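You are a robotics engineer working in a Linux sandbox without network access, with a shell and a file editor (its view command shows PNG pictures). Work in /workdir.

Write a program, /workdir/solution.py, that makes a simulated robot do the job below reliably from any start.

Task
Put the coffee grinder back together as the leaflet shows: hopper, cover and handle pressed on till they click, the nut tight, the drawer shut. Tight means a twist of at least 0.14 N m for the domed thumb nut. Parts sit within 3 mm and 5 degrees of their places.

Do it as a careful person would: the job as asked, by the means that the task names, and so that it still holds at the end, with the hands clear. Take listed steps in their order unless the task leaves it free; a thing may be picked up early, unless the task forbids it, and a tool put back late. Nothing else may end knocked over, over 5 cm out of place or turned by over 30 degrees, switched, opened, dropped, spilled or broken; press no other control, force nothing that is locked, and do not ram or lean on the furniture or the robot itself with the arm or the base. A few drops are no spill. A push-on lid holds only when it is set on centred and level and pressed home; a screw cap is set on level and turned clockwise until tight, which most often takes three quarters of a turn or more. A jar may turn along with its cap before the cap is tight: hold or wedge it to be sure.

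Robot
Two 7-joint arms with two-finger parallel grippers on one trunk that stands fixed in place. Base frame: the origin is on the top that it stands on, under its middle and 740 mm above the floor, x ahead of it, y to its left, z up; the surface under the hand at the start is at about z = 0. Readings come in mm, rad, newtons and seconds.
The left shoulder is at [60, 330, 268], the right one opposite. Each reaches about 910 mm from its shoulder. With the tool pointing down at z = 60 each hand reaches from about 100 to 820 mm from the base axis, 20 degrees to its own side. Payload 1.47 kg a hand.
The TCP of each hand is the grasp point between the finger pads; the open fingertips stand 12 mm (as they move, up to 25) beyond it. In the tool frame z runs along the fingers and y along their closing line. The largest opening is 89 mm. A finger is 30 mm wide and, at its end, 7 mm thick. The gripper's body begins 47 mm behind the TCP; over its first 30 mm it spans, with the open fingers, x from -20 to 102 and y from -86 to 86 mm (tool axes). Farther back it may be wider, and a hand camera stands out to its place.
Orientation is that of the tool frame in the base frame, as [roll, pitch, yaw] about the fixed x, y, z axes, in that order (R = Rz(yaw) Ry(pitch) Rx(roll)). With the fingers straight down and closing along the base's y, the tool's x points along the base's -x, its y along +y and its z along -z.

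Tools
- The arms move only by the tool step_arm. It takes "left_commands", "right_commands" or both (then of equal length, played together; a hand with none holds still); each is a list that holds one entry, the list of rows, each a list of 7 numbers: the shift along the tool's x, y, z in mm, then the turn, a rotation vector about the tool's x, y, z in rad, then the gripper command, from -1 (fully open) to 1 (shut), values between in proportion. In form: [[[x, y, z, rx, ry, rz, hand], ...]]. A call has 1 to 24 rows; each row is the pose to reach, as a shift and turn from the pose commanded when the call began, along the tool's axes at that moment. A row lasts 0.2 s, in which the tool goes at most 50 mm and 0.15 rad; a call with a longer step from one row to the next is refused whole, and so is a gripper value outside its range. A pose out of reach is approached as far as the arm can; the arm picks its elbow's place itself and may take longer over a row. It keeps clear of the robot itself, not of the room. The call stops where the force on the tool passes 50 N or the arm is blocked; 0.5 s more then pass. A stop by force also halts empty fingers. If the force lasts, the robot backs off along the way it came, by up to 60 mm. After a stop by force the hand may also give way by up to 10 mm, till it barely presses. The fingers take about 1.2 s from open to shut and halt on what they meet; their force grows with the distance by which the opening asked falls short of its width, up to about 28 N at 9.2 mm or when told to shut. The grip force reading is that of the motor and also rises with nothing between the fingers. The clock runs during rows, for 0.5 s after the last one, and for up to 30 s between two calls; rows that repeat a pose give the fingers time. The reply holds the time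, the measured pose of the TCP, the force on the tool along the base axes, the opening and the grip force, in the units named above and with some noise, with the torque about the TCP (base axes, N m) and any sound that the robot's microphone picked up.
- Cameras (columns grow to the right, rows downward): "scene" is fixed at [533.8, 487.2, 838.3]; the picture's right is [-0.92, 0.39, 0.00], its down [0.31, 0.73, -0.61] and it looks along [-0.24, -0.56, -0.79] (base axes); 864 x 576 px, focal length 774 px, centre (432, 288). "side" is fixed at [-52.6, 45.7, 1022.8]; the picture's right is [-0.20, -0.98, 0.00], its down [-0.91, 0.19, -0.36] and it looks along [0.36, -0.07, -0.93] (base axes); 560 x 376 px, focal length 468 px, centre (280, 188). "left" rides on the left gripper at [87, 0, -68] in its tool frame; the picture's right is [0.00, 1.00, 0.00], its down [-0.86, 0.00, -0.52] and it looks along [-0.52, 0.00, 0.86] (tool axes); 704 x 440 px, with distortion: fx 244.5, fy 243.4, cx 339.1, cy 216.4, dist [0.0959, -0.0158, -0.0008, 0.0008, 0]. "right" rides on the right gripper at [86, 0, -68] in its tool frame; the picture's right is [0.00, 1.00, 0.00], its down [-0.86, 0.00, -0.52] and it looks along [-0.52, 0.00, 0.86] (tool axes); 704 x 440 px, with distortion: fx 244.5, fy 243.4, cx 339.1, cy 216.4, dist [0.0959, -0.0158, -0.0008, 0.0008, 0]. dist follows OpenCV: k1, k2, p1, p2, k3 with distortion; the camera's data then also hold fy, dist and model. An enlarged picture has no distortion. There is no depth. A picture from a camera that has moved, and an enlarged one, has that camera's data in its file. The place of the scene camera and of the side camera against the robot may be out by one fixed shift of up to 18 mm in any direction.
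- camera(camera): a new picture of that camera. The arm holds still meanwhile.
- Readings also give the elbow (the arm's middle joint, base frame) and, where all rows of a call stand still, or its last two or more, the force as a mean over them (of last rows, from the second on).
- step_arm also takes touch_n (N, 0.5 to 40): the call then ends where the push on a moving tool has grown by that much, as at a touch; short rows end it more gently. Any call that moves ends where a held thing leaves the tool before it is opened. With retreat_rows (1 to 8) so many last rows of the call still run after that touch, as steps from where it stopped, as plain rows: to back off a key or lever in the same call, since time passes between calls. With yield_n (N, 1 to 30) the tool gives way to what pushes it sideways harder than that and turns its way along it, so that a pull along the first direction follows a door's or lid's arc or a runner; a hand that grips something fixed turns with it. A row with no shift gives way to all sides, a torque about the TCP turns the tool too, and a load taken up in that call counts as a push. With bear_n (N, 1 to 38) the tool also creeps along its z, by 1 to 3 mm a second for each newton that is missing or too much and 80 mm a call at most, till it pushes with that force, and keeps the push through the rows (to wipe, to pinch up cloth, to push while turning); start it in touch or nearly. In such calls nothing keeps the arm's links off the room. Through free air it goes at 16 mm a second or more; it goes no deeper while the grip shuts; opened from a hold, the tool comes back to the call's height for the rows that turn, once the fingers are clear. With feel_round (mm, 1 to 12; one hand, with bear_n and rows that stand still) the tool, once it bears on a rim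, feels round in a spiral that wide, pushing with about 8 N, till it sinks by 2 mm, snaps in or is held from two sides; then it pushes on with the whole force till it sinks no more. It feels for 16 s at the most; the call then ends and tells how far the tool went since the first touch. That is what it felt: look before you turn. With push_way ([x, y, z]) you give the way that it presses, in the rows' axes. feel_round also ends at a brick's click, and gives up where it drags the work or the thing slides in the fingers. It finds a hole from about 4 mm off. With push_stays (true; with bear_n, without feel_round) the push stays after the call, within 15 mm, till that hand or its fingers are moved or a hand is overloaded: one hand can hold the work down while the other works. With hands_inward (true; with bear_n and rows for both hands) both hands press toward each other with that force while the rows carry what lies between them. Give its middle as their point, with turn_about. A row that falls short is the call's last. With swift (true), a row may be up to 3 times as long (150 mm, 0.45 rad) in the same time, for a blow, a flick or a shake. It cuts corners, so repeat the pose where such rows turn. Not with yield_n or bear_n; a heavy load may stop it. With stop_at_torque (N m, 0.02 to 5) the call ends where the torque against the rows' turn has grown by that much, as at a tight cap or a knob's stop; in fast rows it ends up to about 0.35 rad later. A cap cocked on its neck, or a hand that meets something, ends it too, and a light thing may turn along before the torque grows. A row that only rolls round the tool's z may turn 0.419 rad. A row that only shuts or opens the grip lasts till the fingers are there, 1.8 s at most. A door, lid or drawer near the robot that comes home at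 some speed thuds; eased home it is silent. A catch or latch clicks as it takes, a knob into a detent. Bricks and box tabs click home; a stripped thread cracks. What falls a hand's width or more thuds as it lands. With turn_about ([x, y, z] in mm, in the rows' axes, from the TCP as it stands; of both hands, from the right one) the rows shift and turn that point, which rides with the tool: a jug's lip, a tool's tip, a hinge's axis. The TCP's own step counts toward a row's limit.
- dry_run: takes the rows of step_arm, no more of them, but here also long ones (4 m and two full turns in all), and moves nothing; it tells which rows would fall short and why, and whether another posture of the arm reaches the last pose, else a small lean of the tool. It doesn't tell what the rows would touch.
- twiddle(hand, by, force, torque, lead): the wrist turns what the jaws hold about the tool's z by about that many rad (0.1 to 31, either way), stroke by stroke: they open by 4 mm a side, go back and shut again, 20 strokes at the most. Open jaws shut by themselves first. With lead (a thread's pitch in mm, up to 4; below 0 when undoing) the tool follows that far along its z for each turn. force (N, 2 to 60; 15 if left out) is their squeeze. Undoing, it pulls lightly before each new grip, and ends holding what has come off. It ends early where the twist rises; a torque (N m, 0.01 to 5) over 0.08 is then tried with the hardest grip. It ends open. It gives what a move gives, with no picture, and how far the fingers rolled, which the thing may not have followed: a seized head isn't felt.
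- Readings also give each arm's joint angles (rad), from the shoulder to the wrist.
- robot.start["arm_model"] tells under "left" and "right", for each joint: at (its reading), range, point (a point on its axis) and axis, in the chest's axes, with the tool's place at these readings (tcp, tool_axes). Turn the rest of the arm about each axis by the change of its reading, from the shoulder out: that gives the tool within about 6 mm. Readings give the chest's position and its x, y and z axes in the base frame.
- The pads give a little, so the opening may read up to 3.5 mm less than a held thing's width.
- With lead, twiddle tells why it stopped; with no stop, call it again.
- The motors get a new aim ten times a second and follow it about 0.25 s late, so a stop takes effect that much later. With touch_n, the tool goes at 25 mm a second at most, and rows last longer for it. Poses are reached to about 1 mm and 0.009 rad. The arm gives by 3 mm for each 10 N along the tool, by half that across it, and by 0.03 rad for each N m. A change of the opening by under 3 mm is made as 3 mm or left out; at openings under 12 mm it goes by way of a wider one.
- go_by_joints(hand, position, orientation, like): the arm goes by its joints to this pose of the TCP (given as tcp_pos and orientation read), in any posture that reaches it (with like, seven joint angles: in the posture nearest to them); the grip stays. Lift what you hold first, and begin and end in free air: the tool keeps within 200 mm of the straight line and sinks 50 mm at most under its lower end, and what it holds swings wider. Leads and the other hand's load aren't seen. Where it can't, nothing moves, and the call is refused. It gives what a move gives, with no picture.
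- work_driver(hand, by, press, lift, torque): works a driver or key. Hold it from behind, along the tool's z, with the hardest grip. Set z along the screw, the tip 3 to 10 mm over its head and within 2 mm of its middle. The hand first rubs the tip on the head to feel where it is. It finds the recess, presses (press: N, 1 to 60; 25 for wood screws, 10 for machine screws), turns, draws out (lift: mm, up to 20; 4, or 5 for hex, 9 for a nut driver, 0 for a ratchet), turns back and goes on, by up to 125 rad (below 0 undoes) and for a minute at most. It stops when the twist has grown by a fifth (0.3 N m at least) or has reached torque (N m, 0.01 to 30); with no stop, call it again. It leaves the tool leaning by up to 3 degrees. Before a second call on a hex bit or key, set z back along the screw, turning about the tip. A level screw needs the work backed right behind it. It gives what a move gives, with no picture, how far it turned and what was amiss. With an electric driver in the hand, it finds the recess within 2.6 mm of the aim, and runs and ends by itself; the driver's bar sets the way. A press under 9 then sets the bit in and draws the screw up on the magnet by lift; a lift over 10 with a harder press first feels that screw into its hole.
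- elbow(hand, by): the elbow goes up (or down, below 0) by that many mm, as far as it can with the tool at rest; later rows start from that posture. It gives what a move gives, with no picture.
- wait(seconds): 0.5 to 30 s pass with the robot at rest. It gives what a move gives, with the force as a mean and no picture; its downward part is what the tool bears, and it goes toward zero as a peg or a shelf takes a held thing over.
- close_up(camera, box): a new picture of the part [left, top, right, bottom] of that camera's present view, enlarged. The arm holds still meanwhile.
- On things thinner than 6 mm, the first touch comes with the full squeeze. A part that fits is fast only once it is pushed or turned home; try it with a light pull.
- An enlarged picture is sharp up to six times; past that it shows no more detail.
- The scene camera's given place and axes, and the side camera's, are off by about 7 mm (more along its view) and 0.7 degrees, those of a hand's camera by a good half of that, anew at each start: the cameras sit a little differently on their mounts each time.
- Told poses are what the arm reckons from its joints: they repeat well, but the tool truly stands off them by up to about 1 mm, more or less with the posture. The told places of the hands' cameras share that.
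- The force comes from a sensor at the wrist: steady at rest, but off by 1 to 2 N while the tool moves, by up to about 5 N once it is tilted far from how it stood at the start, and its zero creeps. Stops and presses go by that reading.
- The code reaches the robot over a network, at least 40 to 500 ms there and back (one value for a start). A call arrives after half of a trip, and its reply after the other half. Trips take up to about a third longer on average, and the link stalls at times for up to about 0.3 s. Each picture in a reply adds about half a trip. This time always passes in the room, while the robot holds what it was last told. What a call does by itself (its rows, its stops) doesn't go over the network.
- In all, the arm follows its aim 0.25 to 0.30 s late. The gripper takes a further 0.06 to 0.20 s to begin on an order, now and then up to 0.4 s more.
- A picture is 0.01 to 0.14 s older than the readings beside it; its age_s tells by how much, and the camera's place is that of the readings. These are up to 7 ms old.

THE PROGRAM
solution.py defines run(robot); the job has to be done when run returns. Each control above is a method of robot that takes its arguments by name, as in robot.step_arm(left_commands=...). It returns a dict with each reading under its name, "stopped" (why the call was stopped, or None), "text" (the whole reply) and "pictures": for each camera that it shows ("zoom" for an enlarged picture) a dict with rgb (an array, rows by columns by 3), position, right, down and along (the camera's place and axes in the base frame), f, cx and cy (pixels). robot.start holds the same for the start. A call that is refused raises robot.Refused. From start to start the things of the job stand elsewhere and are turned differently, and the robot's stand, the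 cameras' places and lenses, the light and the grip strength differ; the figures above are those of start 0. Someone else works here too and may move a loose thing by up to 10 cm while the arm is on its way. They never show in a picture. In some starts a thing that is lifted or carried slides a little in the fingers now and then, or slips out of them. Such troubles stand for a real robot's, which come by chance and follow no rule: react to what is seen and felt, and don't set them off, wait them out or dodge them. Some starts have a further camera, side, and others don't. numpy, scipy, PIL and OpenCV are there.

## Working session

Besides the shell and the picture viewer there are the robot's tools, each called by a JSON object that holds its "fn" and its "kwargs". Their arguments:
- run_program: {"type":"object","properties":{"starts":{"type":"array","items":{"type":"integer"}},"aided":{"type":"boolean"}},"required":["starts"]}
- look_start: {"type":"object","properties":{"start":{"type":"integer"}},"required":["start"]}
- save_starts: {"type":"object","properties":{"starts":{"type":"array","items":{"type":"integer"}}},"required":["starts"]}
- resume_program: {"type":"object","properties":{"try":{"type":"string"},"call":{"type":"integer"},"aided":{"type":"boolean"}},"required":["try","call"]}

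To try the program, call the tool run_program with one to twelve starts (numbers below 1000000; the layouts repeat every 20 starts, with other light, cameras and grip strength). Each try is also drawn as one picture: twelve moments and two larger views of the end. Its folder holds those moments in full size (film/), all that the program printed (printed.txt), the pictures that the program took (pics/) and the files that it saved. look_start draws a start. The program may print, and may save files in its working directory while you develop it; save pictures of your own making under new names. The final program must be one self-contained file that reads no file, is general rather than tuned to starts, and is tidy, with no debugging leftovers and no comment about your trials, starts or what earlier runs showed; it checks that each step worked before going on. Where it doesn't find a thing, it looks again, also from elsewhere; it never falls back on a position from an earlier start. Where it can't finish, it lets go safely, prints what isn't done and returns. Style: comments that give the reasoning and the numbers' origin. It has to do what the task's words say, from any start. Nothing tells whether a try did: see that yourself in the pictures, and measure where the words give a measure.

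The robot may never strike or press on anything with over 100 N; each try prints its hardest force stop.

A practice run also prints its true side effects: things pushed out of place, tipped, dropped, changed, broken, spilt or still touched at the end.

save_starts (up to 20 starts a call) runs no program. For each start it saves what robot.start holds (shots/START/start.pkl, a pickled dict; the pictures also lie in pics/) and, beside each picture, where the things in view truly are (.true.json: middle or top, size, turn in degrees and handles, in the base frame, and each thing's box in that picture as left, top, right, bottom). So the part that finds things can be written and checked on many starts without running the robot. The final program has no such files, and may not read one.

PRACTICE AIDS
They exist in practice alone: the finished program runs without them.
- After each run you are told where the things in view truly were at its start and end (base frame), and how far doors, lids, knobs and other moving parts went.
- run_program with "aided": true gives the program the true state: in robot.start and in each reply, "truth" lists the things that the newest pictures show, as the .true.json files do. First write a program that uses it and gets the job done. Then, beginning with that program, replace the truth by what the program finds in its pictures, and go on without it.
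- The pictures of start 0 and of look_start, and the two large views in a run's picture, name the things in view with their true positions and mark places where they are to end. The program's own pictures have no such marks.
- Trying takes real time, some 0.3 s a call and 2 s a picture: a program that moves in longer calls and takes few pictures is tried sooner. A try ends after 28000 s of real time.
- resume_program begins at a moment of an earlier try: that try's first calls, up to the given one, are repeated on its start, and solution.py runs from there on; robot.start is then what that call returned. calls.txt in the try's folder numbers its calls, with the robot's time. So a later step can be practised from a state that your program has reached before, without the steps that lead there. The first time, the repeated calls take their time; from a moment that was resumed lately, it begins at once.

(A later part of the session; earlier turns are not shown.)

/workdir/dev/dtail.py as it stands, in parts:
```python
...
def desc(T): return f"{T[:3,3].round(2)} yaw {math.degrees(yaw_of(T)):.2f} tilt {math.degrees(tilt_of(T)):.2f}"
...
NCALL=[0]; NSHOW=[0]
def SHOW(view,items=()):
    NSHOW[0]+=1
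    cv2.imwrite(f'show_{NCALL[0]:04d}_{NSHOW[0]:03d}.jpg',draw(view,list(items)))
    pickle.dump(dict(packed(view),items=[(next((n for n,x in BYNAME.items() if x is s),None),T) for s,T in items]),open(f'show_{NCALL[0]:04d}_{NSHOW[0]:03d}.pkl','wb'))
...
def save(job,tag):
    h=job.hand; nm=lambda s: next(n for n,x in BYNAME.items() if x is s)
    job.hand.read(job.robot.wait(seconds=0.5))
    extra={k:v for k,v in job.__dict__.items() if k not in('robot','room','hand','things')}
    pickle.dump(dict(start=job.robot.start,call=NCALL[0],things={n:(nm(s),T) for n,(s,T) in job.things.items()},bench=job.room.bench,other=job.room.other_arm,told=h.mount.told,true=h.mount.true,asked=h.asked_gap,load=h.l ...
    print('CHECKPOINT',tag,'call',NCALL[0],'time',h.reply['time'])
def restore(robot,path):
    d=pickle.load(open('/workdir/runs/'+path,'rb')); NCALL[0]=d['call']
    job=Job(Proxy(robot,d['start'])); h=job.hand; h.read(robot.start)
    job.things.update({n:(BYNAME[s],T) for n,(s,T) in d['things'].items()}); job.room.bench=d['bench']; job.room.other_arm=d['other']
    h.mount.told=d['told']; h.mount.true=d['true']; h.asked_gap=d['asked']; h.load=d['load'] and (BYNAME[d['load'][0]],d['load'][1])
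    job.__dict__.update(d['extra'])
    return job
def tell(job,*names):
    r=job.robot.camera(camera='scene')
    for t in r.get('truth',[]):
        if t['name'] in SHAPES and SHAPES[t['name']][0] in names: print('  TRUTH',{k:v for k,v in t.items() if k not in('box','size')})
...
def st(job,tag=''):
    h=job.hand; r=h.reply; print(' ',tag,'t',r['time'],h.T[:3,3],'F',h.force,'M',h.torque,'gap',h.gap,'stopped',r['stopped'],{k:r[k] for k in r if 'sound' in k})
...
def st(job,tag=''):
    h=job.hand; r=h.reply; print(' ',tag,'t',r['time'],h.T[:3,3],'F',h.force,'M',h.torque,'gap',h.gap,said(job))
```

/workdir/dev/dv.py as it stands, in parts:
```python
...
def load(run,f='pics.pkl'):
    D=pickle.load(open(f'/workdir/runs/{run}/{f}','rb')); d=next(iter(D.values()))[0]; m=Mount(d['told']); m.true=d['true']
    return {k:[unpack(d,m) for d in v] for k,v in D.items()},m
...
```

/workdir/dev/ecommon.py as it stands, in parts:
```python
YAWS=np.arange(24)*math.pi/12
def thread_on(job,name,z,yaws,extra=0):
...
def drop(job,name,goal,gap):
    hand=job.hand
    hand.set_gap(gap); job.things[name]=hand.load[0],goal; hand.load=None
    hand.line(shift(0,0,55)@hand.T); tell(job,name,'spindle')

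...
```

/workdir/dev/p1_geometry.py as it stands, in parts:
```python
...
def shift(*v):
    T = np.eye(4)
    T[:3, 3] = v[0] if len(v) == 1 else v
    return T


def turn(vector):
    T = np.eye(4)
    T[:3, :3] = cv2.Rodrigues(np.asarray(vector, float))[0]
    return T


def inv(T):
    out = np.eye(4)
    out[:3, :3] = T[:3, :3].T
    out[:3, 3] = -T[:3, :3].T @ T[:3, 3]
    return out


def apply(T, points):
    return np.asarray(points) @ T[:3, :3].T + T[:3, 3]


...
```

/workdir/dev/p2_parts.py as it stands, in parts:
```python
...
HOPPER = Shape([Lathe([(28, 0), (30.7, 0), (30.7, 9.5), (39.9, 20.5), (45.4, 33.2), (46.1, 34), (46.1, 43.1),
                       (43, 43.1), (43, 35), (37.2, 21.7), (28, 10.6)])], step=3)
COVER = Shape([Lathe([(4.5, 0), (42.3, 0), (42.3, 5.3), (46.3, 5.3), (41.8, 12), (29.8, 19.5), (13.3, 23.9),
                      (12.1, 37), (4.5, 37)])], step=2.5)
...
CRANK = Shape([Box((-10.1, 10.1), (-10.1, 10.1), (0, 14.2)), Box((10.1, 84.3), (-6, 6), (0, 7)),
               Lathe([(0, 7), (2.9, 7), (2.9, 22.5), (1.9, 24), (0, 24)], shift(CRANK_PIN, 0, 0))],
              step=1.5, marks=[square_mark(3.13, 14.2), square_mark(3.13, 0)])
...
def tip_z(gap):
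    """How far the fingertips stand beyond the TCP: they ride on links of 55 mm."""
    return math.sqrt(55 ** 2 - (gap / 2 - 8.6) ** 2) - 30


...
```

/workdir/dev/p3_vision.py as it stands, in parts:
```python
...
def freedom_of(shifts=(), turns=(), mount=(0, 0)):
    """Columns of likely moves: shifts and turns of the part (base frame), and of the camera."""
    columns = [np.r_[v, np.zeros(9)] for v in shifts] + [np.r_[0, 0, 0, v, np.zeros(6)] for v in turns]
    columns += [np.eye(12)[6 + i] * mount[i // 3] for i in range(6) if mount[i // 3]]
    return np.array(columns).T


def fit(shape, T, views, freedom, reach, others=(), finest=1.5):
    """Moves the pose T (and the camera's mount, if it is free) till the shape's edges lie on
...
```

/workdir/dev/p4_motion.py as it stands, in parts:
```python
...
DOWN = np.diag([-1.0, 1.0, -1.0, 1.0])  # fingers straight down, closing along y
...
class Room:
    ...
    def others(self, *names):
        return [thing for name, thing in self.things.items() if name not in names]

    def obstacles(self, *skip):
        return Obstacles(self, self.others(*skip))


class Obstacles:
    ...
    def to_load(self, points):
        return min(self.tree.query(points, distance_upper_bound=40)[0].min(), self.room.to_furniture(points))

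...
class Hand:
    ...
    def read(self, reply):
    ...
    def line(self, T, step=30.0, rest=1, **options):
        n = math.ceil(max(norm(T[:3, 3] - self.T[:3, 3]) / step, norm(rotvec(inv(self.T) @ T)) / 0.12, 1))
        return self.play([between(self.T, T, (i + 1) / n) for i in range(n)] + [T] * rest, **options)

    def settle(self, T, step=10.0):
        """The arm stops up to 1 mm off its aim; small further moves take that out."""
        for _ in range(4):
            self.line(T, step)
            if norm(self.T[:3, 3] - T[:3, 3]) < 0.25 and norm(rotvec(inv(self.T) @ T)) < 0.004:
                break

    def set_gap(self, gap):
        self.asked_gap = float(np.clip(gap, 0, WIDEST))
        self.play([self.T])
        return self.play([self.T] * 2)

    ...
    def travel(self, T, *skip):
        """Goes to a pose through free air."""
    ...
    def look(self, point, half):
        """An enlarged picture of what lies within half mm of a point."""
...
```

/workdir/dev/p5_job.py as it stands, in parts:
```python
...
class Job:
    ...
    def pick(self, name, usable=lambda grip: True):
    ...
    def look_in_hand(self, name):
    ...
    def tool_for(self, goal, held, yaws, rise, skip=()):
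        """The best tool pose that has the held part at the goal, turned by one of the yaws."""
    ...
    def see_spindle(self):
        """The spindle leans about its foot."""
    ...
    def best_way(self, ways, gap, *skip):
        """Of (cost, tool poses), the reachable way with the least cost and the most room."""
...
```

```bash
cd /workdir; cat dev/p5_job.py dev/dtail.py dev/ecommon.py
```

```text
# ============================================================================
# Grips
# ============================================================================

class Grip:
    """The tool's pose in a part's frame once it is shut on it. The pads close along a line through
    point and their lowest corner ends depth below it; the tool leans about that line."""

    def __init__(self, point, closing, width, depth, lean, cost=0.0):
        T = np.eye(4)
        T[:3, :3] = np.column_stack([np.cross(closing, -Z), closing, -Z])
        T = T @ turn(lean * Y)
        sin, cos = abs(math.sin(lean)), math.cos(lean)
        inward = min(15, 0.45 * depth / max(sin, 1e-6))
        on_pad = (-np.sign(T[2, 0]) * (15 - inward), 0, tip_z(width) - (depth - inward * sin) / cos)
        self.pose = shift(point) @ T @ shift(-np.array(on_pad))
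        self.width, self.lean, self.cost = width, lean, cost + 4 * abs(lean)


LEANS = (0, 0.2, -0.2, 0.4, -0.4, 0.6, -0.6)


def across(height, width, depth, leans=LEANS):
    return [Grip(height * Z, way, width, depth, lean) for way in circle(24) for lean in leans]


def by_sides(point, width, depth, cost=0.0):
    return [Grip(point, s * Y, width, depth, lean, cost) for s in (1, -1) for lean in LEANS]


class Part:
    def __init__(self, shape, grips, round=True):
        self.shape, self.grips, self.round = shape, grips, round


PARTS = {
    "drawer": Part(DRAWER, by_sides((20, 0, 35), 69, 26), round=False),
    "ring": Part(RING, across(32, 52.2, 7.5)),
    "spindle": Part(SPINDLE, [Grip(128 * Z, way, 7.9, 24, lean) for way in (X, Y, -X, -Y) for lean in LEANS],
                    round=False),
    "hopper": Part(HOPPER, [Grip(44.5 * way + 43.1 * Z, s * way, 3.1, 8.5, lean)
                            for way in circle(24) for s in (1, -1) for lean in (0.5, -0.5)]),
    "cover": Part(COVER, across(37, 25, 11)),
    "collar": Part(COLLAR, across(8.2, 29.7, 7.2)),
    "washer": Part(WASHER, across(4, 22.1, 3.3)),
    "crank": Part(CRANK, by_sides((0, 0, 14.2), 20.2, 12)
                  + [Grip((CRANK_PIN, 0, 24), way, 5.8, 15, lean, 3) for way in circle(24) for lean in LEANS], round=False),
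    "nut": Part(NUT, across(11.9, 21.6, 10)),
    "handle": Part(HANDLE, across(25, 29, 12)),
}


class Job:
    def __init__(self, robot):
        self.robot, self.room = robot, Room()
        self.hand = Hand(robot, "left", self.room)
        self.things = self.room.things

    def park_right(self):
        right = Hand(self.robot, "right", self.room)
        if right.T[1, 3] > -480:
            right.line(shift(280, -280, 620) @ DOWN, 40)
        self.room.other_arm = np.vstack([right.chain.links(right.q), apply(right.T, [-40 * Z, -120 * Z])])

    def views_of(self, point, half, distance, count, apart=0.8):
        views, ways = [], []
        for T, back in self.hand.viewpoints(point, distance, self.room.obstacles()):
            if all(back @ way < apart for way in ways):
                self.hand.travel(T)
                views.append(self.hand.look(point, half))
                ways.append(back)
                if len(views) == count:
                    break
        return views

    def calibrate(self):
        shape, T = self.things["housing"]
        views = self.views_of(apply(T, shape.middle), 90, 230, 6)
        for reach in (14, 8, 4, 3, 1.5, 1.5, 1.5):
            k = reach / 14
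            T, support = fit(shape, T, views, freedom_of(3 * k * np.eye(3), [0.02 * k * Z], (4 * k + 0.5, 0.01 * k + 0.003)), reach)
        self.things["housing"] = shape, T
        print("housing", desc(T), support, inv(self.hand.mount.told) @ self.hand.mount.true)
        return views

    def plan_grip(self, name, usable=lambda grip: True):
        part, (shape, T) = PARTS[name], self.things[name]
        obstacles = self.room.obstacles(name)
        found = []
        for grip in part.grips:
            tool = T @ grip.pose
            q = self.hand.chain.solve(tool)
            if q is not None and self.hand.chain.solve(shift(45 * Z) @ tool) is not None:
                found.append((grip.cost + 0.15 * abs(q[6]) + abs(q[4]), grip, tool, q))
        best = None
        for cost, grip, tool, q in sorted(found, key=lambda f: f[0]):
            if best and best[0] < cost:
                break
            gap = min(grip.width + 16, WIDEST)
            room = min(obstacles.to_hand(tool, gap, ground=False), obstacles.to_links(self.hand.chain.links(q)))
            if room > 1.5 and usable(grip):
                cost += 3 / room
                if not best or cost < best[0]:
                    best = cost, grip, gap
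        if not best:
            raise Trouble("no way to grip the " + name)
        return best[1:]

    def pick(self, name, usable=lambda grip: True):
        hand, shape = self.hand, PARTS[name].shape
        grip, gap = self.plan_grip(name, usable)
        T = self.things[name][1]
        hand.travel(shift(45 * Z) @ T @ grip.pose)
        hand.set_gap(gap)
        view = hand.look(apply(T, shape.middle), shape.radius + 8)
        T, support = fit(shape, T, [view], freedom_of([2 * X, 2 * Y], [] if PARTS[name].round else [0.03 * Z]), 6,
                         self.room.others(name))
        print(name, "seen", desc(T), round(support, 2), "lean", grip.lean)
        SHOW(view, [(shape, T)])
        tool = T @ grip.pose
        hand.line(shift(12 * Z) @ tool, rest=0)
        hand.settle(tool)
        hand.set_gap(0)
        print("gap", hand.gap, hand.force)
        hand.load = shape, inv(hand.T) @ T
        del self.things[name]
        hand.line(shift(50 * Z) @ hand.T, 12)
        print("lifted", hand.gap, hand.force)
        self.look_in_hand(name)

    def look_in_hand(self, name):
        hand = self.hand
        shape, held = hand.load
        T = hand.T @ held
        view = hand.look(apply(T, shape.middle), shape.radius + 3)
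        x, y, z = hand.T[:3, :3].T
        T, support = fit(shape, T, [view], freedom_of([4 * x, 0.7 * y, 3 * z], [0.08 * y, 0.03 * x, 0.03 * z]), 10)
        d = inv(held) @ inv(hand.T) @ T
        print(name, "in hand", (d[:3, :3] @ shape.middle + d[:3, 3] - shape.middle).round(2), np.degrees(rotvec(d)).round(2), round(support, 2))
        SHOW(view, [(shape, T)])
        hand.load = shape, inv(hand.T) @ T

    def tool_for(self, goal, held, yaws, rise, skip=()):
        """The best tool pose that has the held part at the goal, turned by one of the yaws."""
        hand, obstacles, best = self.hand, self.room.obstacles(*skip), None
        for yaw in yaws:
            tool = goal @ turn(yaw * Z) @ inv(held)
            q = hand.chain.solve(tool)
            if q is None or hand.chain.solve(shift(rise * Z) @ tool) is None:
                continue
            room = min(obstacles.to_hand(tool, hand.gap), obstacles.to_links(hand.chain.links(q)))
            cost = 0.15 * abs(q[6]) + abs(q[4]) + 3 / (room + 2)
            if room > -1 and (not best or cost < best[0]):
                best = cost, goal @ turn(yaw * Z)

    def see_spindle(self):
        """The spindle leans about its foot."""
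        H = self.things["housing"][1]
        T = H @ shift(0, 0, 53) @ turn(yaw_of(inv(H) @ self.things["spindle"][1]) * Z)
        views = self.views_of(apply(T, 125 * Z), 35, 170, 3, 0.7)
        lever = SPINDLE.middle[2]
        freedom = np.array([np.r_[np.cross(w, lever * Z), w, np.zeros(6)] for w in (0.04 * X, 0.04 * Y, 0.05 * Z)]).T
        T, support = fit(SPINDLE, T, views, np.hstack([freedom, freedom_of([0.3 * X, 0.3 * Y, 0.7 * Z])]), 14, self.room.others("spindle"))
        print("spindle", desc(inv(H) @ T), "tip", apply(inv(H) @ T, 152.3 * Z), round(support, 2))
        for view in views:
            SHOW(view, [(SPINDLE, T)])
        self.things["spindle"] = SPINDLE, T

    def best_way(self, ways, gap, *skip):
        """Of (cost, tool poses), the reachable way with the least cost and the most room."""
        chain, obstacles, found = self.hand.chain, self.room.obstacles(*skip), []
        for cost, way in ways:
            qs = [chain.solve(tool) for tool in way]
            if all(q is not None for q in qs):
                room = min(min(obstacles.to_hand(tool, gap), obstacles.to_links(chain.links(q)))
                           for tool, q in zip(way, qs))
                if room > 2:
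                    found.append((cost + 0.15 * abs(qs[-1][6]) + abs(qs[-1][4]) + 10 / room, way))
        print(len(found), 'ways')
        return min(found, key=lambda f: f[0])[1]


# ---- dev only
import pickle, time, os
np.set_printoptions(suppress=True,precision=3,linewidth=200)
def desc(T): return f"{T[:3,3].round(2)} yaw {math.degrees(yaw_of(T)):.2f} tilt {math.degrees(tilt_of(T)):.2f}"
SHAPES={'grounds drawer':('drawer',DRAWER),'burr ring':('ring',RING),'burr spindle':('spindle',SPINDLE),'knurled collar':('collar',COLLAR),'fibre washer':('washer',WASHER),'grinder crank':('crank',CRANK),'bean hopper':('hopper',HOPPER),'hopper cover':('cover',COVER),'domed thumb nut':('nut',NUT),'crank handle':('handle',HANDLE),'grinder housing':('housing',HOUSING)}
BYNAME={n:s for n,s in SHAPES.values()}; BYNAME['fixtures']=FIXTURES
def truth(reply):
    out={}
    for t in reply.get('truth',[]):
        if t['name'] in SHAPES:
            n,s=SHAPES[t['name']]; yaw=t['yaw']+(90 if n in('drawer','housing') else 0)
            out[n]=(s,shift(t['centre'])@turn(Z*math.radians(yaw))@shift(-s.middle))
    return out
def packed(v): return dict(rgb=v.rgb,focal=v.focal,centre=v.centre,tool=v.tool,gap=2*(v.fingers[0].lo[1]+2),told=v.mount.told,true=v.mount.true)
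def draw(view,items,w=704,gamma=0.75):
    im=np.ascontiguousarray(view.rgb[:,:,::-1]); im=(255*(im/255.)**gamma).astype(np.uint8)
    k=w/im.shape[1]; im=cv2.resize(im,None,fx=k,fy=k,interpolation=cv2.INTER_AREA)
    for n,(shape,T) in enumerate(items):
        P,_=shape.edges(apply(inv(T),view.camera[:3,3])); P=apply(T,P); P=P[view.shows(P,items[:n]+items[n+1:])]
        for u in (view.project(P)+0.5)*k-0.5: cv2.circle(im,(int(u[0]*8),int(u[1]*8)),9,[(0,255,0),(255,0,255),(255,255,0)][n%3],-1,cv2.LINE_AA,3)
    return im
NCALL=[0]; NSHOW=[0]
def SHOW(view,items=()):
    NSHOW[0]+=1
    cv2.imwrite(f'show_{NCALL[0]:04d}_{NSHOW[0]:03d}.jpg',draw(view,list(items)))
    pickle.dump(dict(packed(view),items=[(next((n for n,x in BYNAME.items() if x is s),None),T) for s,T in items]),open(f'show_{NCALL[0]:04d}_{NSHOW[0]:03d}.pkl','wb'))
class Proxy:
    def __init__(s,robot,start): s._r=robot; s.start=start; s.Refused=robot.Refused
    def __getattr__(s,k):
        f=getattr(s._r,k)
        def g(**kw):
            NCALL[0]+=1
            return f(**kw)
        return g
def save(job,tag):
    h=job.hand; nm=lambda s: next(n for n,x in BYNAME.items() if x is s)
    job.hand.read(job.robot.wait(seconds=0.5))
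    extra={k:v for k,v in job.__dict__.items() if k not in('robot','room','hand','things')}
    pickle.dump(dict(start=job.robot.start,call=NCALL[0],things={n:(nm(s),T) for n,(s,T) in job.things.items()},bench=job.room.bench,other=job.room.other_arm,told=h.mount.told,true=h.mount.true,asked=h.asked_gap,load=h.load and (nm(h.load[0]),h.load[1]),extra=extra),open(f'ck_{tag}.pkl','wb'))
    print('CHECKPOINT',tag,'call',NCALL[0],'time',h.reply['time'])
def restore(robot,path):
    d=pickle.load(open('/workdir/runs/'+path,'rb')); NCALL[0]=d['call']
    job=Job(Proxy(robot,d['start'])); h=job.hand; h.read(robot.start)
    job.things.update({n:(BYNAME[s],T) for n,(s,T) in d['things'].items()}); job.room.bench=d['bench']; job.room.other_arm=d['other']
    h.mount.told=d['told']; h.mount.true=d['true']; h.asked_gap=d['asked']; h.load=d['load'] and (BYNAME[d['load'][0]],d['load'][1])
    job.__dict__.update(d['extra'])
    return job
def tell(job,*names):
    r=job.robot.camera(camera='scene')
    for t in r.get('truth',[]):
        if t['name'] in SHAPES and SHAPES[t['name']][0] in names: print('  TRUTH',{k:v for k,v in t.items() if k not in('box','size')})
def scene_zoom(job,point,half,cam='scene'):
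    p=job.robot.start['pictures'][cam]; c=apply(inv(frame_of(p)),point); u=c[:2]/c[2]*p['f']+(p['cx'],p['cy']); h=half*p['f']/c[2]
    r=job.robot.close_up(camera=cam,box=[int(max(u[0]-1.5*h,0)),int(max(u[1]-h,0)),int(u[0]+1.5*h),int(u[1]+h)])
    NSHOW[0]+=1; cv2.imwrite(f'show_{NCALL[0]:04d}_{NSHOW[0]:03d}.jpg',r['pictures']['zoom']['rgb'][:,:,::-1])
def st(job,tag=''):
    h=job.hand; r=h.reply; print(' ',tag,'t',r['time'],h.T[:3,3],'F',h.force,'M',h.torque,'gap',h.gap,'stopped',r['stopped'],{k:r[k] for k in r if 'sound' in k})
def said(job): return job.hand.reply['text'].split('chest axes')[-1].split('\n',1)[-1][:400] if '\n' in job.hand.reply['text'].split('chest axes')[-1] else ''
def said(job):
    t=job.hand.reply['text']; return ' | '.join(l for l in t.split('\n') if not l.startswith(('left_','right_','time','chest','left joints','right joints'))).replace('the force on the tool changed by as much as was asked; the commanded pose now lies on the row\'s line, as far along as the tool got','TOUCH')
def st(job,tag=''):
    h=job.hand; r=h.reply; print(' ',tag,'t',r['time'],h.T[:3,3],'F',h.force,'M',h.torque,'gap',h.gap,said(job))
YAWS=np.arange(24)*math.pi/12
def thread_on(job,name,z,yaws,extra=0):
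    hand=job.hand; H=job.things['housing'][1]; S=job.things['spindle'][1]
    tip=apply(S,152.3*Z)
    job.pick(name); st(job)
    goal=job.tool_for(shift(tip[0],tip[1],H[2,3]+z)@turn(yaw_of(S)*Z),hand.load[1],yaws,60)
    up=tip[2]-goal[2,3]
    hand.travel(shift(0,0,up+15)@goal@inv(hand.load[1]))
    job.look_in_hand(name)
    tool=goal@inv(hand.load[1])
    hand.settle(shift(0,0,up+3)@tool); scene_zoom(job,tip,30)
    SHOW(hand.look(tip,25),[(SPINDLE,S),(hand.load[0],hand.T@hand.load[1])])
    save(job,name+'over')
    hand.line(shift(0,0,-4)@tool,2,touch_n=4); st(job,name+' down'); print((inv(H)@hand.T@hand.load[1])[:3,3])
    tell(job,name,'spindle')
    return goal
def drop(job,name,goal,gap):
    hand=job.hand
    hand.set_gap(gap); job.things[name]=hand.load[0],goal; hand.load=None
    hand.line(shift(0,0,55)@hand.T); tell(job,name,'spindle')

def press(job,force,way=-Z,rows=15):
    hand=job.hand
    hand.play([hand.T]*rows,bear_n=force,push_way=(way@hand.T[:3,:3]).tolist()); st(job,f'bear {force}')
```

```bash
cd /workdir; cat dev/e5.py dev/e6.py dev/e8.py dev/e11.py dev/e12.py; cat dev/dv.py dev/mk.sh dev/sh.sh; cat shots/6/pics/000_scene.true.json | head -c 3500
```

```text
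def run(robot):
    job=Job(Proxy(robot,robot.start)); hand=job.hand
    job.things.update(truth(robot.start)); job.room.bench=shift(job.things['housing'][1][:3,3].round())
    job.things['fixtures']=FIXTURES,job.room.bench
    job.things.setdefault('nut',(NUT,shift(370,-230,10)))
    job.park_right()
    views=job.calibrate(); st(job,'cal')
    H=job.things['housing'][1]
    SHOW(views[-1],[(HOUSING,H)])
    save(job,'cal')
    job.pick('drawer',lambda g: job.hand.chain.solve(H@shift(-140,0,10)@g.pose) is not None and (H@g.pose)[0,0]<0)
    st(job)
    save(job,'drawerheld')
    goal=H@shift(-52,0,9)
    tool=lambda x: goal@shift(x,0,0)@inv(hand.load[1])
    hand.travel(shift(0,0,25)@tool(-112))
    job.look_in_hand('drawer')
    hand.settle(tool(-105)); st(job,'front')
    SHOW(hand.look(apply(H,(-55,0,25)),70),[(HOUSING,H),(DRAWER,hand.T@hand.load[1])])
    obs=job.room.obstacles()
    x=-100
    while obs.to_hand(tool(x+2),hand.gap+14,ground=False)>4: x+=2
    print('in to',x)
    hand.line(tool(x),8,touch_n=8); st(job,'in'); print(hand.reply['text'])
    D=hand.T@hand.load[1]; hand.set_gap(85); hand.load=None; job.things['drawer']=DRAWER,D
    hand.line(shift(-15,0,50)@hand.T); tell(job,'drawer','housing')
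    save(job,'drawerhalf')
YAWS=np.arange(24)*math.pi/12
def run(robot):
    job=restore(robot,'009_start6/ck_drawer.pkl'); hand=job.hand
    H=job.things['housing'][1]
    push=lambda x: H@shift(x,0,28)@DOWN@turn(-0.25*Y)@shift(15,0,-tip_z(30))
    print('room',job.room.obstacles('drawer').to_hand(push(-56),30))
    hand.travel(shift(0,0,40)@push(-100)); hand.set_gap(30)
    hand.line(push(-90))
    hand.line(push(-54),4,touch_n=5); st(job,'pushed'); print(apply(inv(H)@hand.T,(-15,0,tip_z(30))), hand.reply['text'].split('0.0, 1.0]]')[-1])
    hand.line(shift(-25,0,0)@hand.T); hand.line(shift(0,0,50)@hand.T)
    job.things['drawer']=DRAWER,H@shift(-52,0,10)
    tell(job,'drawer','housing')
    H,s=fit(HOUSING,H,job.views_of(apply(H,(0,0,70)),80,200,2),freedom_of([X,Y,0.5*Z],[0.01*Z]),4,job.room.others('housing')); print('housing',desc(H),s); job.things['housing']=HOUSING,H
    save(job,'drawer')
    job.pick('ring'); st(job)
    goal=job.tool_for(H@shift(0,0,73),hand.load[1],YAWS,60)
    hand.travel(shift(0,0,45)@goal@inv(hand.load[1]))
    job.look_in_hand('ring')
    tool=goal@inv(hand.load[1])
    hand.settle(shift(0,0,26)@tool); scene_zoom(job,apply(H,(0,0,105)),40)
    hand.line(shift(0,0,-3)@tool,3,touch_n=5); st(job,'ring down'); print((inv(H)@hand.T@hand.load[1])[:3,3], hand.reply['text'][-200:])
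    hand.set_gap(66); hand.load=None; job.things['ring']=RING,goal
    hand.line(shift(0,0,40)@hand.T); tell(job,'ring','housing')
    save(job,'ring')
    job.pick('spindle'); st(job)
    hand.line(shift(0,0,20)@hand.T)
    scene_zoom(job,apply(hand.T@hand.load[1],(0,0,25)),40)
    goal=job.tool_for(H@shift(0,0,53),hand.load[1],YAWS[::6],80)
    hand.travel(shift(0,0,75)@goal@inv(hand.load[1]))
    job.look_in_hand('spindle')
    tool=goal@inv(hand.load[1])
    hand.settle(shift(0,0,56)@tool); scene_zoom(job,apply(H,(0,0,125)),40)
    SHOW(hand.look(apply(H,(0,0,115)),30),[(SPINDLE,hand.T@hand.load[1]),job.things['ring']])
    save(job,'spindleover')
    hand.line(shift(0,0,-10)@tool,3,touch_n=5); st(job,'spindle down'); print((inv(H)@hand.T@hand.load[1])[:3,3], hand.reply['text'][-200:])
    tell(job,'spindle','ring')
    S=hand.T@hand.load[1]
    hand.set_gap(24); hand.load=None; job.things['spindle']=SPINDLE,S
    hand.line(shift(0,0,70)@hand.T); tell(job,'spindle','ring','housing')
    scene_zoom(job,apply(H,(0,0,150)),80)
    save(job,'spindle')
YAWS=np.arange(24)*math.pi/12
def run(robot):
    job=restore(robot,'011_start6/ck_spindle.pkl'); hand=job.hand
    H=job.things['housing'][1]
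    job.see_spindle()
    job.pick('hopper'); st(job)
    scene_zoom(job,apply(hand.T@hand.load[1],(0,0,25)),60)
    goal=job.tool_for(H@shift(0,0,95),hand.load[1],YAWS,130)
    hand.travel(shift(0,0,128)@goal@inv(hand.load[1]))
    job.look_in_hand('hopper')
    hand.line(shift(0,0,30)@goal@inv(hand.load[1]),15)
    job.look_in_hand('hopper')
    tool=goal@inv(hand.load[1])
    hand.settle(shift(0,0,14)@tool); scene_zoom(job,apply(H,(0,0,125)),60)
    save(job,'hopperover')
    hand.line(shift(0,0,-4)@tool,2,touch_n=3); st(job,'hopper down'); print((inv(H)@hand.T@hand.load[1])[:3,3], said(job))
    tell(job,'hopper')
    S=hand.T@hand.load[1]
    hand.set_gap(16); hand.load=None; job.things['hopper']=HOPPER,S
    hand.line(hand.T@shift(0,0,-25)); tell(job,'spindle','hopper','housing')
    scene_zoom(job,apply(H,(0,0,125)),60)
    save(job,'hopperset')
def run(robot):
    job=restore(robot,'012_start6/ck_hopperset.pkl'); hand=job.hand
    H=job.things['housing'][1]; NCALL[0]=195; hand.read(job.robot.wait(seconds=0.5)); hand.asked_gap=82; tool=shift(0,0,-5)@hand.T
    hand.set_gap(87)
    hand.line(shift(0,0,-8)@tool,1.5,touch_n=4); st(job,'touch')
    for f in (12,20,28,36):
        press(job,f)
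        if 'heard' in hand.reply: break
    hand.line(shift(0,0,10)@tool); hand.line(hand.T@shift(0,0,-40)); tell(job,'hopper')
    job.things['hopper']=HOPPER,H@shift(0,0,95)
    job.pick('cover'); st(job)
    goal=job.tool_for(H@shift(0,0,132),hand.load[1],YAWS,90)
    hand.travel(shift(0,0,88)@goal@inv(hand.load[1]))
    job.look_in_hand('cover')
    tool=goal@inv(hand.load[1])
    hand.settle(shift(0,0,77)@tool)
    hand.line(shift(0,0,-4)@tool,3,touch_n=4); st(job,'cover down'); print((inv(H)@hand.T@hand.load[1])[:3,3])
    for f in (12,20,28,36):
        press(job,f)
        if 'heard' in hand.reply: break
    hand.line(hand.T)
    hand.set_gap(42); hand.load=None; job.things['cover']=COVER,H@shift(0,0,131)
    hand.line(shift(0,0,50)@hand.T); tell(job,'cover','spindle')
    job.see_spindle()
    save(job,'cover')
    drop(job,'collar',thread_on(job,'collar',168,YAWS),44)
    save(job,'collar')
    drop(job,'washer',thread_on(job,'washer',176.2,YAWS),36)
    save(job,'washer')
    job.pick('crank'); st(job)
    goal=job.tool_for(H@shift(-150,-60,0),hand.load[1],[-math.pi/2],50)
    hand.travel(shift(0,0,30)@goal@inv(hand.load[1])); job.look_in_hand('crank')
    hand.line(shift(0,0,-4)@goal@inv(hand.load[1]),3,touch_n=4); st(job,'staged')
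    drop(job,'crank',goal,20)
    save(job,'staged')
    goal=thread_on(job,'crank',180.2,[0])
    save(job,'crankdown')
def run(robot):
    job=restore(robot,'012_start6/ck_hopperset.pkl'); hand=job.hand
    H=job.things['housing'][1]; NCALL[0]=195; hand.read(job.robot.wait(seconds=0.5)); hand.asked_gap=82; tool=shift(0,0,-5)@hand.T
    hand.line(shift(0,0,10)@tool@shift(0,0,-50))
    P=H@shift(0,0,95+44.4); gap=84
    hand.set_gap(60); hand.set_gap(gap)
    far,tool=job.best_way([(0,[shift(0,0,10)@T@shift(0,0,-30),T]) for T in [P@turn(yaw*Z)@DOWN@turn(0.62*Y)@shift(15,0,-tip_z(gap)) for yaw in YAWS]],gap,'hopper')
    hand.travel(far); hand.settle(shift(0,0,6)@tool)
    v=hand.look(apply(H,(0,0,125)),55)
    T,s=fit(HOPPER,H@shift(0,0,96.3),[v],freedom_of([X,Y,0.3*Z],[0.005*X,0.005*Y]),4,job.room.others('hopper')); print(desc(inv(H)@T),s); SHOW(v,[(HOPPER,T)])
    tool=shift(np.r_[(apply(T,43*Z)-P[:3,3])[:2],0])@tool
    hand.settle(shift(0,0,3)@tool)
    hand.line(shift(0,0,-6)@tool,1.5,touch_n=2); st(job,'touch'); print(tool[:3,3])
    SHOW(hand.look(apply(H,(0,0,135)),60))
    for f in (8,11,14,17,20,24,28,32,36):
        press(job,f,rows=8)
        if hand.T[2,3]<tool[2,3]-8: break
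    tell(job,'hopper','spindle')
    SHOW(hand.look(apply(H,(0,0,135)),60))
"""dev helpers"""
import pickle,sys,time,glob,json,os
for _f in ('p1_geometry','p2_parts','p3_vision','p4_motion'): exec(open(f'/workdir/dev/{_f}.py').read())
def draw(view,items,w=600,gamma=0.75):
    im=np.ascontiguousarray(view.rgb[:,:,::-1]); im=(255*(im/255.)**gamma).astype(np.uint8)
    k=w/im.shape[1]; im=cv2.resize(im,None,fx=k,fy=k,interpolation=cv2.INTER_AREA)
    for n,(shape,T) in enumerate(items):
        P,_=shape.edges(apply(inv(T),view.camera[:3,3])); P=apply(T,P); P=P[view.shows(P,items[:n]+items[n+1:])]
        for u in (view.project(P)+0.5)*k-0.5: cv2.circle(im,(int(u[0]*8),int(u[1]*8)),7,[(0,255,0),(255,0,255),(255,255,0)][n%3],-1,cv2.LINE_AA,3)
    return im
def tile(ims,cols,out='/workdir/v/a.png'):
    h=max(i.shape[0] for i in ims); w=max(i.shape[1] for i in ims)
    ims=[cv2.copyMakeBorder(i,0,h-i.shape[0],0,w-i.shape[1],0) for i in ims]
    while len(ims)%cols: ims.append(np.zeros_like(ims[0]))
    cv2.imwrite(out,np.vstack([np.hstack(ims[i:i+cols]) for i in range(0,len(ims),cols)]))
def desc(T): return f"{T[:3,3].round(2)} yaw {math.degrees(yaw_of(T)):.2f} tilt {math.degrees(tilt_of(T)):.2f}"
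def old(run):
    S=[d for d in pickle.load(open(f'/workdir/runs/{run}/pics.pkl','rb')) if d['hand']=='left' and 'dist' not in d]
    d=S[0]; tool=shift(d['tcp']); tool[:3,:3]=d['R']; m=Mount(inv(tool)@frame_of(d)); V={}
    for d in S: V.setdefault(d['tag'],[]).append(View(d,m,d['gap']))
    return V,m
def unpack(d,m):
    v=View.__new__(View); v.rgb=d['rgb']; v.mount=m; v.focal=d['focal']; v.centre=d['centre']; v.size=np.array(v.rgb.shape[1::-1]); v.tool=d['tool']; v.slopes={}
    v.fingers=[Box(*zip(b.lo-2,b.hi+2)) for b in fingers(min(d['gap'],89))+PALM[:1]]; return v
def load(run,f='pics.pkl'):
    D=pickle.load(open(f'/workdir/runs/{run}/{f}','rb')); d=next(iter(D.values()))[0]; m=Mount(d['told']); m.true=d['true']
    return {k:[unpack(d,m) for d in v] for k,v in D.items()},m
def dims(build,par,T,views,freedom,rounds=3,fixed=(),span=1.5,others=()):
    par=dict(par)
    for r in range(rounds):
        T,s=fit(build(**par),T,views,freedom,3 if r==0 else 1.5,others)
        for k in par:
            if k in fixed: continue
            xs=par[k]+np.linspace(-span,span,7)/2**r; sc=[]
            for x in xs:
                c=Contour(build(**{**par,k:x}),T,views,1.5,others); sc.append(c.support(0.35))
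            sc=np.array(sc); w=np.exp((sc-sc.max())/(np.ptp(sc)*0.15+1e-6)); par[k]=round(float(w@xs/w.sum()),2)
        print(desc(T),round(s,3),par,flush=True)
    return par,T
#!/bin/bash
cd /workdir; cat "$@" > solution.py
#!/bin/bash
# montage of the show_ pictures of a run: sh.sh run cols width [glob]
cd /workdir; r=$(ls -d runs/$1* | head -1); rm -f v/a.png; python3 dev/mont.py v/a.png ${2:-3} ${3:-500} $r/show_${4:-}*.jpg
{"time_s": 0.0, "things": [{"name": "grounds drawer", "centre": [256.0, -319.0, 29.0], "size": [80.0, 117.0, 38.0], "yaw": 98.0, "tilt": 0, "foot_top_z": [10.0, 48.0], "box": [392, 111, 482, 176]}, {"name": "burr ring", "centre": [173.0, 72.0, 26.0], "size": [52.0, 52.0, 32.0], "yaw": 12.0, "tilt": 0, "foot_top_z": [10.0, 42.0], "box": [535, 354, 584, 404]}, {"name": "burr spindle", "centre": [425.0, -230.0, 86.0], "size": [28.0, 28.0, 152.0], "yaw": -90.0, "tilt": 0, "foot_top_z": [10.0, 162.0], "box": [299, 123, 325, 202]}, {"name": "knurled collar", "centre": [425.0, -300.0, 20.0], "size": [30.0, 30.0, 8.0], "yaw": -90.0, "tilt": 0, "foot_top_z": [16.0, 25.0], "box": [302, 157, 324, 177]}, {"name": "fibre washer", "centre": [365.0, -300.0, 20.0], "size": [22.0, 22.0, 4.0], "yaw": -90.0, "tilt": 0, "foot_top_z": [18.0, 22.0], "box": [349, 157, 365, 170]}, {"name": "grinder crank", "centre": [397.0, -364.0, 12.0], "size": [94.0, 20.0, 24.0], "yaw": -169.0, "tilt": 0, "foot_top_z": [0.0, 24.0], "box": [297, 124, 365, 154]}, {"name": "bean hopper", "centre": [425.0, 26.0, 32.0], "size": [92.0, 92.0, 43.0], "yaw": 165.0, "tilt": 0, "foot_top_z": [10.0, 53.0], "box": [282, 324, 367, 404]}, {"name": "hopper cover", "centre": [293.0, 65.0, 29.0], "size": [92.0, 92.0, 37.0], "yaw": -90.0, "tilt": 0, "foot_top_z": [10.0, 47.0], "box": [408, 356, 491, 431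]}, {"name": "domed thumb nut", "centre": [370.0, -230.0, 20.0], "size": [22.0, 22.0, 19.0], "yaw": -90.0, "tilt": 0, "foot_top_z": [10.0, 29.0]}, {"name": "crank handle", "centre": [236.0, 163.0, 17.0], "size": [29.0, 29.0, 34.0], "yaw": 17.0, "tilt": 0, "foot_top_z": [0.0, 34.0], "box": [504, 453, 533, 483]}, {"name": "grinder housing", "centre": [370.0, -105.0, 58.0], "size": [124.0, 124.0, 95.0], "yaw": -90.0, "tilt": 0, "foot_top_z": [10.0, 105.0], "box": [307, 189, 423, 325]}, {"name": "blue hand towel", "centre": [158.0, -537.0, 585.0], "corners": [[20.0, -530.0, 710.0], [18.0, -549.0, 706.0], [295.0, -545.0, 581.0], [293.0, -530.0, 694.0]], "top_z": 721.0, "own_corners": [[285.0, -536.0, 433.0], [48.0, -529.0, 444.0], [23.0, -540.0, 456.0], [293.0, -547.0, 461.0]], "lies_open": 0.06}, {"name": "coffee grinder leaflet", "centre": [586.0, -257.0, 133.0], "size": [420.0, 193.0, 265.0], "yaw": -91.0, "tilt": 0, "foot_top_z": [0.0, 265.0], "box": [51, 0, 268, 355]}, {"name": "coffee grinder work board", "centre": [315.0, -105.0, 21.0], "size": [470.0, 300.0, 41.0], "yaw": -90.0, "tilt": 0, "foot_top_z": [0.0, 41.0], "box": [284, 135, 575, 474]}]}
```

View /workdir/start0/pics/000_scene.png

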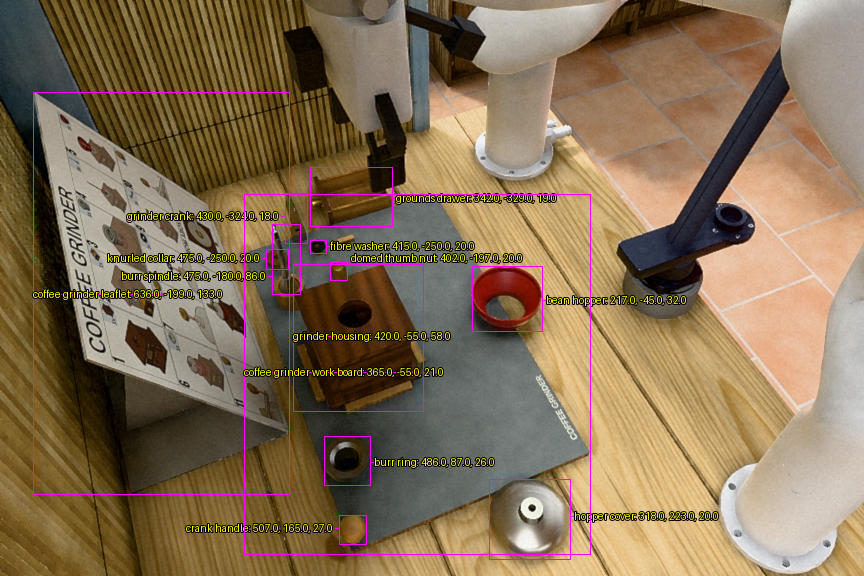

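```bash
cd /workdir; ls runs/0{19,20,21,22,23}*/ck* 2>/dev/null; grep -h CHECKPOINT runs/0{15,16,17,18,19,20,21,22}*/printed.txt; echo; cat runs/023_start6/printed.txt | cut -c1-220; echo; for r in 019 020 021; do echo == $r; cat runs/${r}_start6/printed.txt | cut -c1-200 | tail -32; done
```

```text
runs/021_start6/ck_hopper.pkl
runs/022_start6/ck_touched.pkl
CHECKPOINT hopper call 202 time 250.6
CHECKPOINT coverover call 227 time 279.1
CHECKPOINT coverdown call 231 time 287.5
CHECKPOINT cover call 238 time 295.6
CHECKPOINT cover call 251 time 306.8
CHECKPOINT collarover call 276 time 334.5
CHECKPOINT collar call 283 time 341.1
CHECKPOINT washerover call 308 time 368.7
CHECKPOINT washer call 315 time 375.6
CHECKPOINT cover call 245 time 325.9
CHECKPOINT collarover call 272 time 357.8
CHECKPOINT collar call 279 time 366.9
CHECKPOINT washerover call 304 time 392.8
CHECKPOINT washer call 311 time 400.4
CHECKPOINT hopper call 221 time 276.9
CHECKPOINT touched call 215 time 261.1

19 ways
[ 0.2   0.01 95.31] yaw -0.00 tilt 0.35 0.2923586320527051
  touch t 266.5 [ 366.8 -102.3  169.6] F [-0.4 -0.2  0.2] M [ 0.02 -0.08 -0.02] gap 83.6 stopped in row 5 (left hand): TOUCH
[ 367.356 -102.344  170.373]
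  bear 8 t 268.9 [ 367.1 -103.3  169. ] F [-2.1  2.7  8.1] M [ 0.07 -0.14 -0.01] gap 84.4 
  bear 11 t 271.1 [ 367.  -103.6  168.7] F [-3.2  4.  11.8] M [ 0.1  -0.15  0.  ] gap 84.8 
  bear 14 t 273.4 [ 367.7 -104.7  168.9] F [-2.4  2.  15.6] M [-0.07 -0.13 -0.01] gap 82.0 
  bear 17 t 275.6 [ 367.5 -105.1  168.6] F [-2.4  2.3 16.5] M [-0.06 -0.14  0.01] gap 82.4 
  bear 20 t 277.9 [ 365.4 -108.3  166.8] F [-0.9  1.5  1.8] M [-0.11 -0.12  0.  ] gap 81.2 heard: snap | stopped in row 8 (left hand): the held thing left the tool; the commanded pose is now the measured one
  bear 24 t 280.2 [ 367.8 -110.9  161. ] F [-0.3  0.  24.3] M [ 0.03 -0.29  0.  ] gap 84.8 
  TRUTH {'name': 'burr spindle', 'centre': [372.0, -106.0, 139.0], 'yaw': -87.0, 'tilt': 1, 'foot_top_z': [62.0, 215.0]}
  TRUTH {'name': 'bean hopper', 'centre': [371.0, -105.0, 127.0], 'yaw': -68.0, 'tilt': 0, 'foot_top_z': [105.0, 148.0]}

== 019
22 ways
Traceback (most recent call last):
  File "solution.py", line 1092, in run
    hand.travel(far); hand.settle(shift(0,0,6)@tool)
    ~~~~~~~~~~~^^^^^
  File "solution.py", line 778, in travel
    raise Trouble("no free way for the arm")
<run_path>.Trouble: no free way for the arm
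== 020
22 ways
[0.7   1.141 0.246 0.367 0.199 2.22  0.688] [ 0.829  0.371  0.15   1.649 -0.06   1.125 -0.046] 30 28.34912413633948
Traceback (most recent call last):
  File "solution.py", line 1092, in run
    print(hand.q,hand.chain.solve(far),hand.clearance(job.room.obstacles(),hand.q),hand.clearance(job.room.obstacles(),hand.chain.solve(far))); hand.travel(far); hand.settle(shift(0,0,6)@tool)
                                                                                                                                                ~~~~~~~~~~~^^^^^
  File "solution.py", line 778, in travel
    raise Trouble("no free way for the arm")
<run_path>.Trouble: no free way for the arm
== 021
22 ways
[0.707 1.141 0.215 0.365 0.225 2.224 0.679] [ 0.829  0.371  0.15   1.649 -0.06   1.125 -0.046] 30 28.34912413633948
  touch t 256.4 [ 384.4 -127.6  167.1] F [-0.4  0.4  0.7] M [-0.02 -0.09  0.01] gap 73.6 stopped in row 8 (left hand): TOUCH
[ 384.472 -127.497  167.61 ]
  bear 8 t 258.9 [ 384.9 -128.   166.4] F [-0.9  1.7  7.4] M [ 0.05 -0.03  0.01] gap 74.4 
  bear 12 t 261.6 [ 386.1 -129.1  165.9] F [-0.7  1.8 12.7] M [ 0.09 -0.11 -0.02] gap 72.4 
  bear 16 t 263.9 [ 386.1 -129.2  165.6] F [-1.1  2.3 16.5] M [ 0.15 -0.11 -0.03] gap 73.2 
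  bear 20 t 266.1 [ 386.4 -130.1  164.2] F [-2.9  5.3 23.8] M [0.2  0.02 0.  ] gap 76.8 
  bear 25 t 269.1 [ 386.3 -131.1  164.7] F [-3.9  5.  28.2] M [ 0.2  -0.03  0.02] gap 75.1 
  bear 30 t 271.9 [ 384.4 -128.9  142.6] F [-2.1  3.  11. ] M [0.   0.03 0.01] gap 75.1 
  bear 36 t 272.5 [ 384.9 -128.9  142.1] F [-0.5  0.3  0.5] M [-0.02 -0.09  0.01] gap 72.0 stopped in row 1 (left hand): the held thing left the tool; the commanded pose is now the measured one
  TRUTH {'name': 'burr spindle', 'centre': [370.0, -105.0, 139.0], 'yaw': -87.0, 'tilt': 0, 'foot_top_z': [63.0, 215.0]}
  TRUTH {'name': 'bean hopper', 'centre': [376.0, -114.0, 138.0], 'yaw': -74.0, 'tilt': 26, 'foot_top_z': [94.0, 181.0]}
  up t 274.6 [ 384.6 -129.1  181. ] F [-0.3  0.1 -0.8] M [-0.02 -0.07  0.01] gap 73.6 
  TRUTH {'name': 'burr spindle', 'centre': [370.0, -105.0, 139.0], 'yaw': -87.0, 'tilt': 0, 'foot_top_z': [63.0, 215.0]}
  TRUTH {'name': 'bean hopper', 'centre': [383.0, -124.0, 190.0], 'yaw': -73.0, 'tilt': 23, 'foot_top_z': [149.0, 232.0]}
CHECKPOINT hopper call 221 time 276.9
```

```bash
cd /workdir; cat > dev/e13.py <<'EOF'
def lean_on(job,most,step=1.2):
    hand=job.hand; hand.read(job.robot.wait(seconds=0.5)); zero=hand.force.copy(); return zero
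def push_home(job,zero,most,step=1.3):
    hand=job.hand; top=hand.T[2,3]
    for i in range(30):
        F=hand.force-zero
        side=np.clip(F[:2]/4,-0.6,0.6)
        hand.line(shift(side[0],side[1],-step)@hand.T,rest=2); st(job,'push')
        if 'heard' in hand.reply or hand.force[2]-zero[2]>most or hand.T[2,3]<top-7: break
    hand.line(shift(0,0,step*(i+1)+3)@hand.T); st(job,'off')
def run(robot):
    job=restore(robot,'012_start6/ck_hopperset.pkl'); hand=job.hand
    H=job.things['housing'][1]; NCALL[0]=195; hand.read(job.robot.wait(seconds=0.5)); hand.asked_gap=82; tool=shift(0,0,-5)@hand.T
    hand.line(shift(0,0,10)@tool@shift(0,0,-50))
    P=H@shift(0,0,95+44.4); gap=85
    hand.set_gap(60); hand.set_gap(gap)
    far,tool=job.best_way([(0,[shift(0,0,10)@T@shift(0,0,-30),T]) for T in [P@turn(yaw*Z)@DOWN@turn(0.62*Y)@shift(15,0,-tip_z(gap)) for yaw in YAWS]],gap,'hopper')
    hand.travel(far); hand.settle(shift(0,0,6)@tool)
    v=hand.look(apply(H,(0,0,125)),55)
    T,s=fit(HOPPER,H@shift(0,0,96.3),[v],freedom_of([X,Y,0.3*Z],[0.005*X,0.005*Y]),4,job.room.others('hopper')); print(desc(inv(H)@T),s); SHOW(v,[(HOPPER,T)])
    tool=shift(np.r_[(apply(T,43*Z)-P[:3,3])[:2],0])@tool
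    hand.settle(shift(0,0,1)@tool); print(tool)
    zero=lean_on(job,0)
    push_home(job,zero,35)
    tell(job,'hopper','spindle')
    hand.line(shift(0,0,10)@tool); hand.line(hand.T@shift(0,0,-40))
    job.things['hopper']=HOPPER,H@shift(0,0,95)
    job.pick('cover'); st(job)
    goal=job.tool_for(H@shift(0,0,132),hand.load[1],YAWS,90)
    hand.travel(shift(0,0,88)@goal@inv(hand.load[1]))
    job.look_in_hand('cover')
    tool=goal@inv(hand.load[1])
    hand.settle(shift(0,0,77)@tool); zero=lean_on(job,0)
    hand.line(shift(0,0,-4)@tool,3,touch_n=4); st(job,'cover down'); print((inv(H)@hand.T@hand.load[1])[:3,3])
    push_home(job,zero,35)
    hand.set_gap(42); hand.load=None; job.things['cover']=COVER,H@shift(0,0,131)
    hand.line(shift(0,0,50)@hand.T); tell(job,'cover','spindle')
    job.see_spindle()
    drop(job,'collar',thread_on(job,'collar',168,YAWS),44)
    drop(job,'washer',thread_on(job,'washer',176.2,YAWS),36)
    save(job,'washer')
    job.pick('crank'); st(job)
    for x,y in itertools.product((-150,-120,-180),(-40,0,-80,40)):
        goal=job.tool_for(H@shift(x,y,0),hand.load[1],[-math.pi/2,math.pi,0,math.pi/2],50)
        if goal is not None and job.room.obstacles().to_load(apply(goal,CRANK.cloud))>15: break
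    print('stage',desc(goal))
    hand.travel(shift(0,0,30)@goal@inv(hand.load[1])); job.look_in_hand('crank')
    hand.line(shift(0,0,-4)@goal@inv(hand.load[1]),3,touch_n=4); st(job,'staged')
    drop(job,'crank',goal,20)
    save(job,'staged')
EOF
dev/mk.sh dev/p[1-5]_*.py dev/dtail.py dev/ecommon.py dev/e13.py
```

```text
(no output)
```

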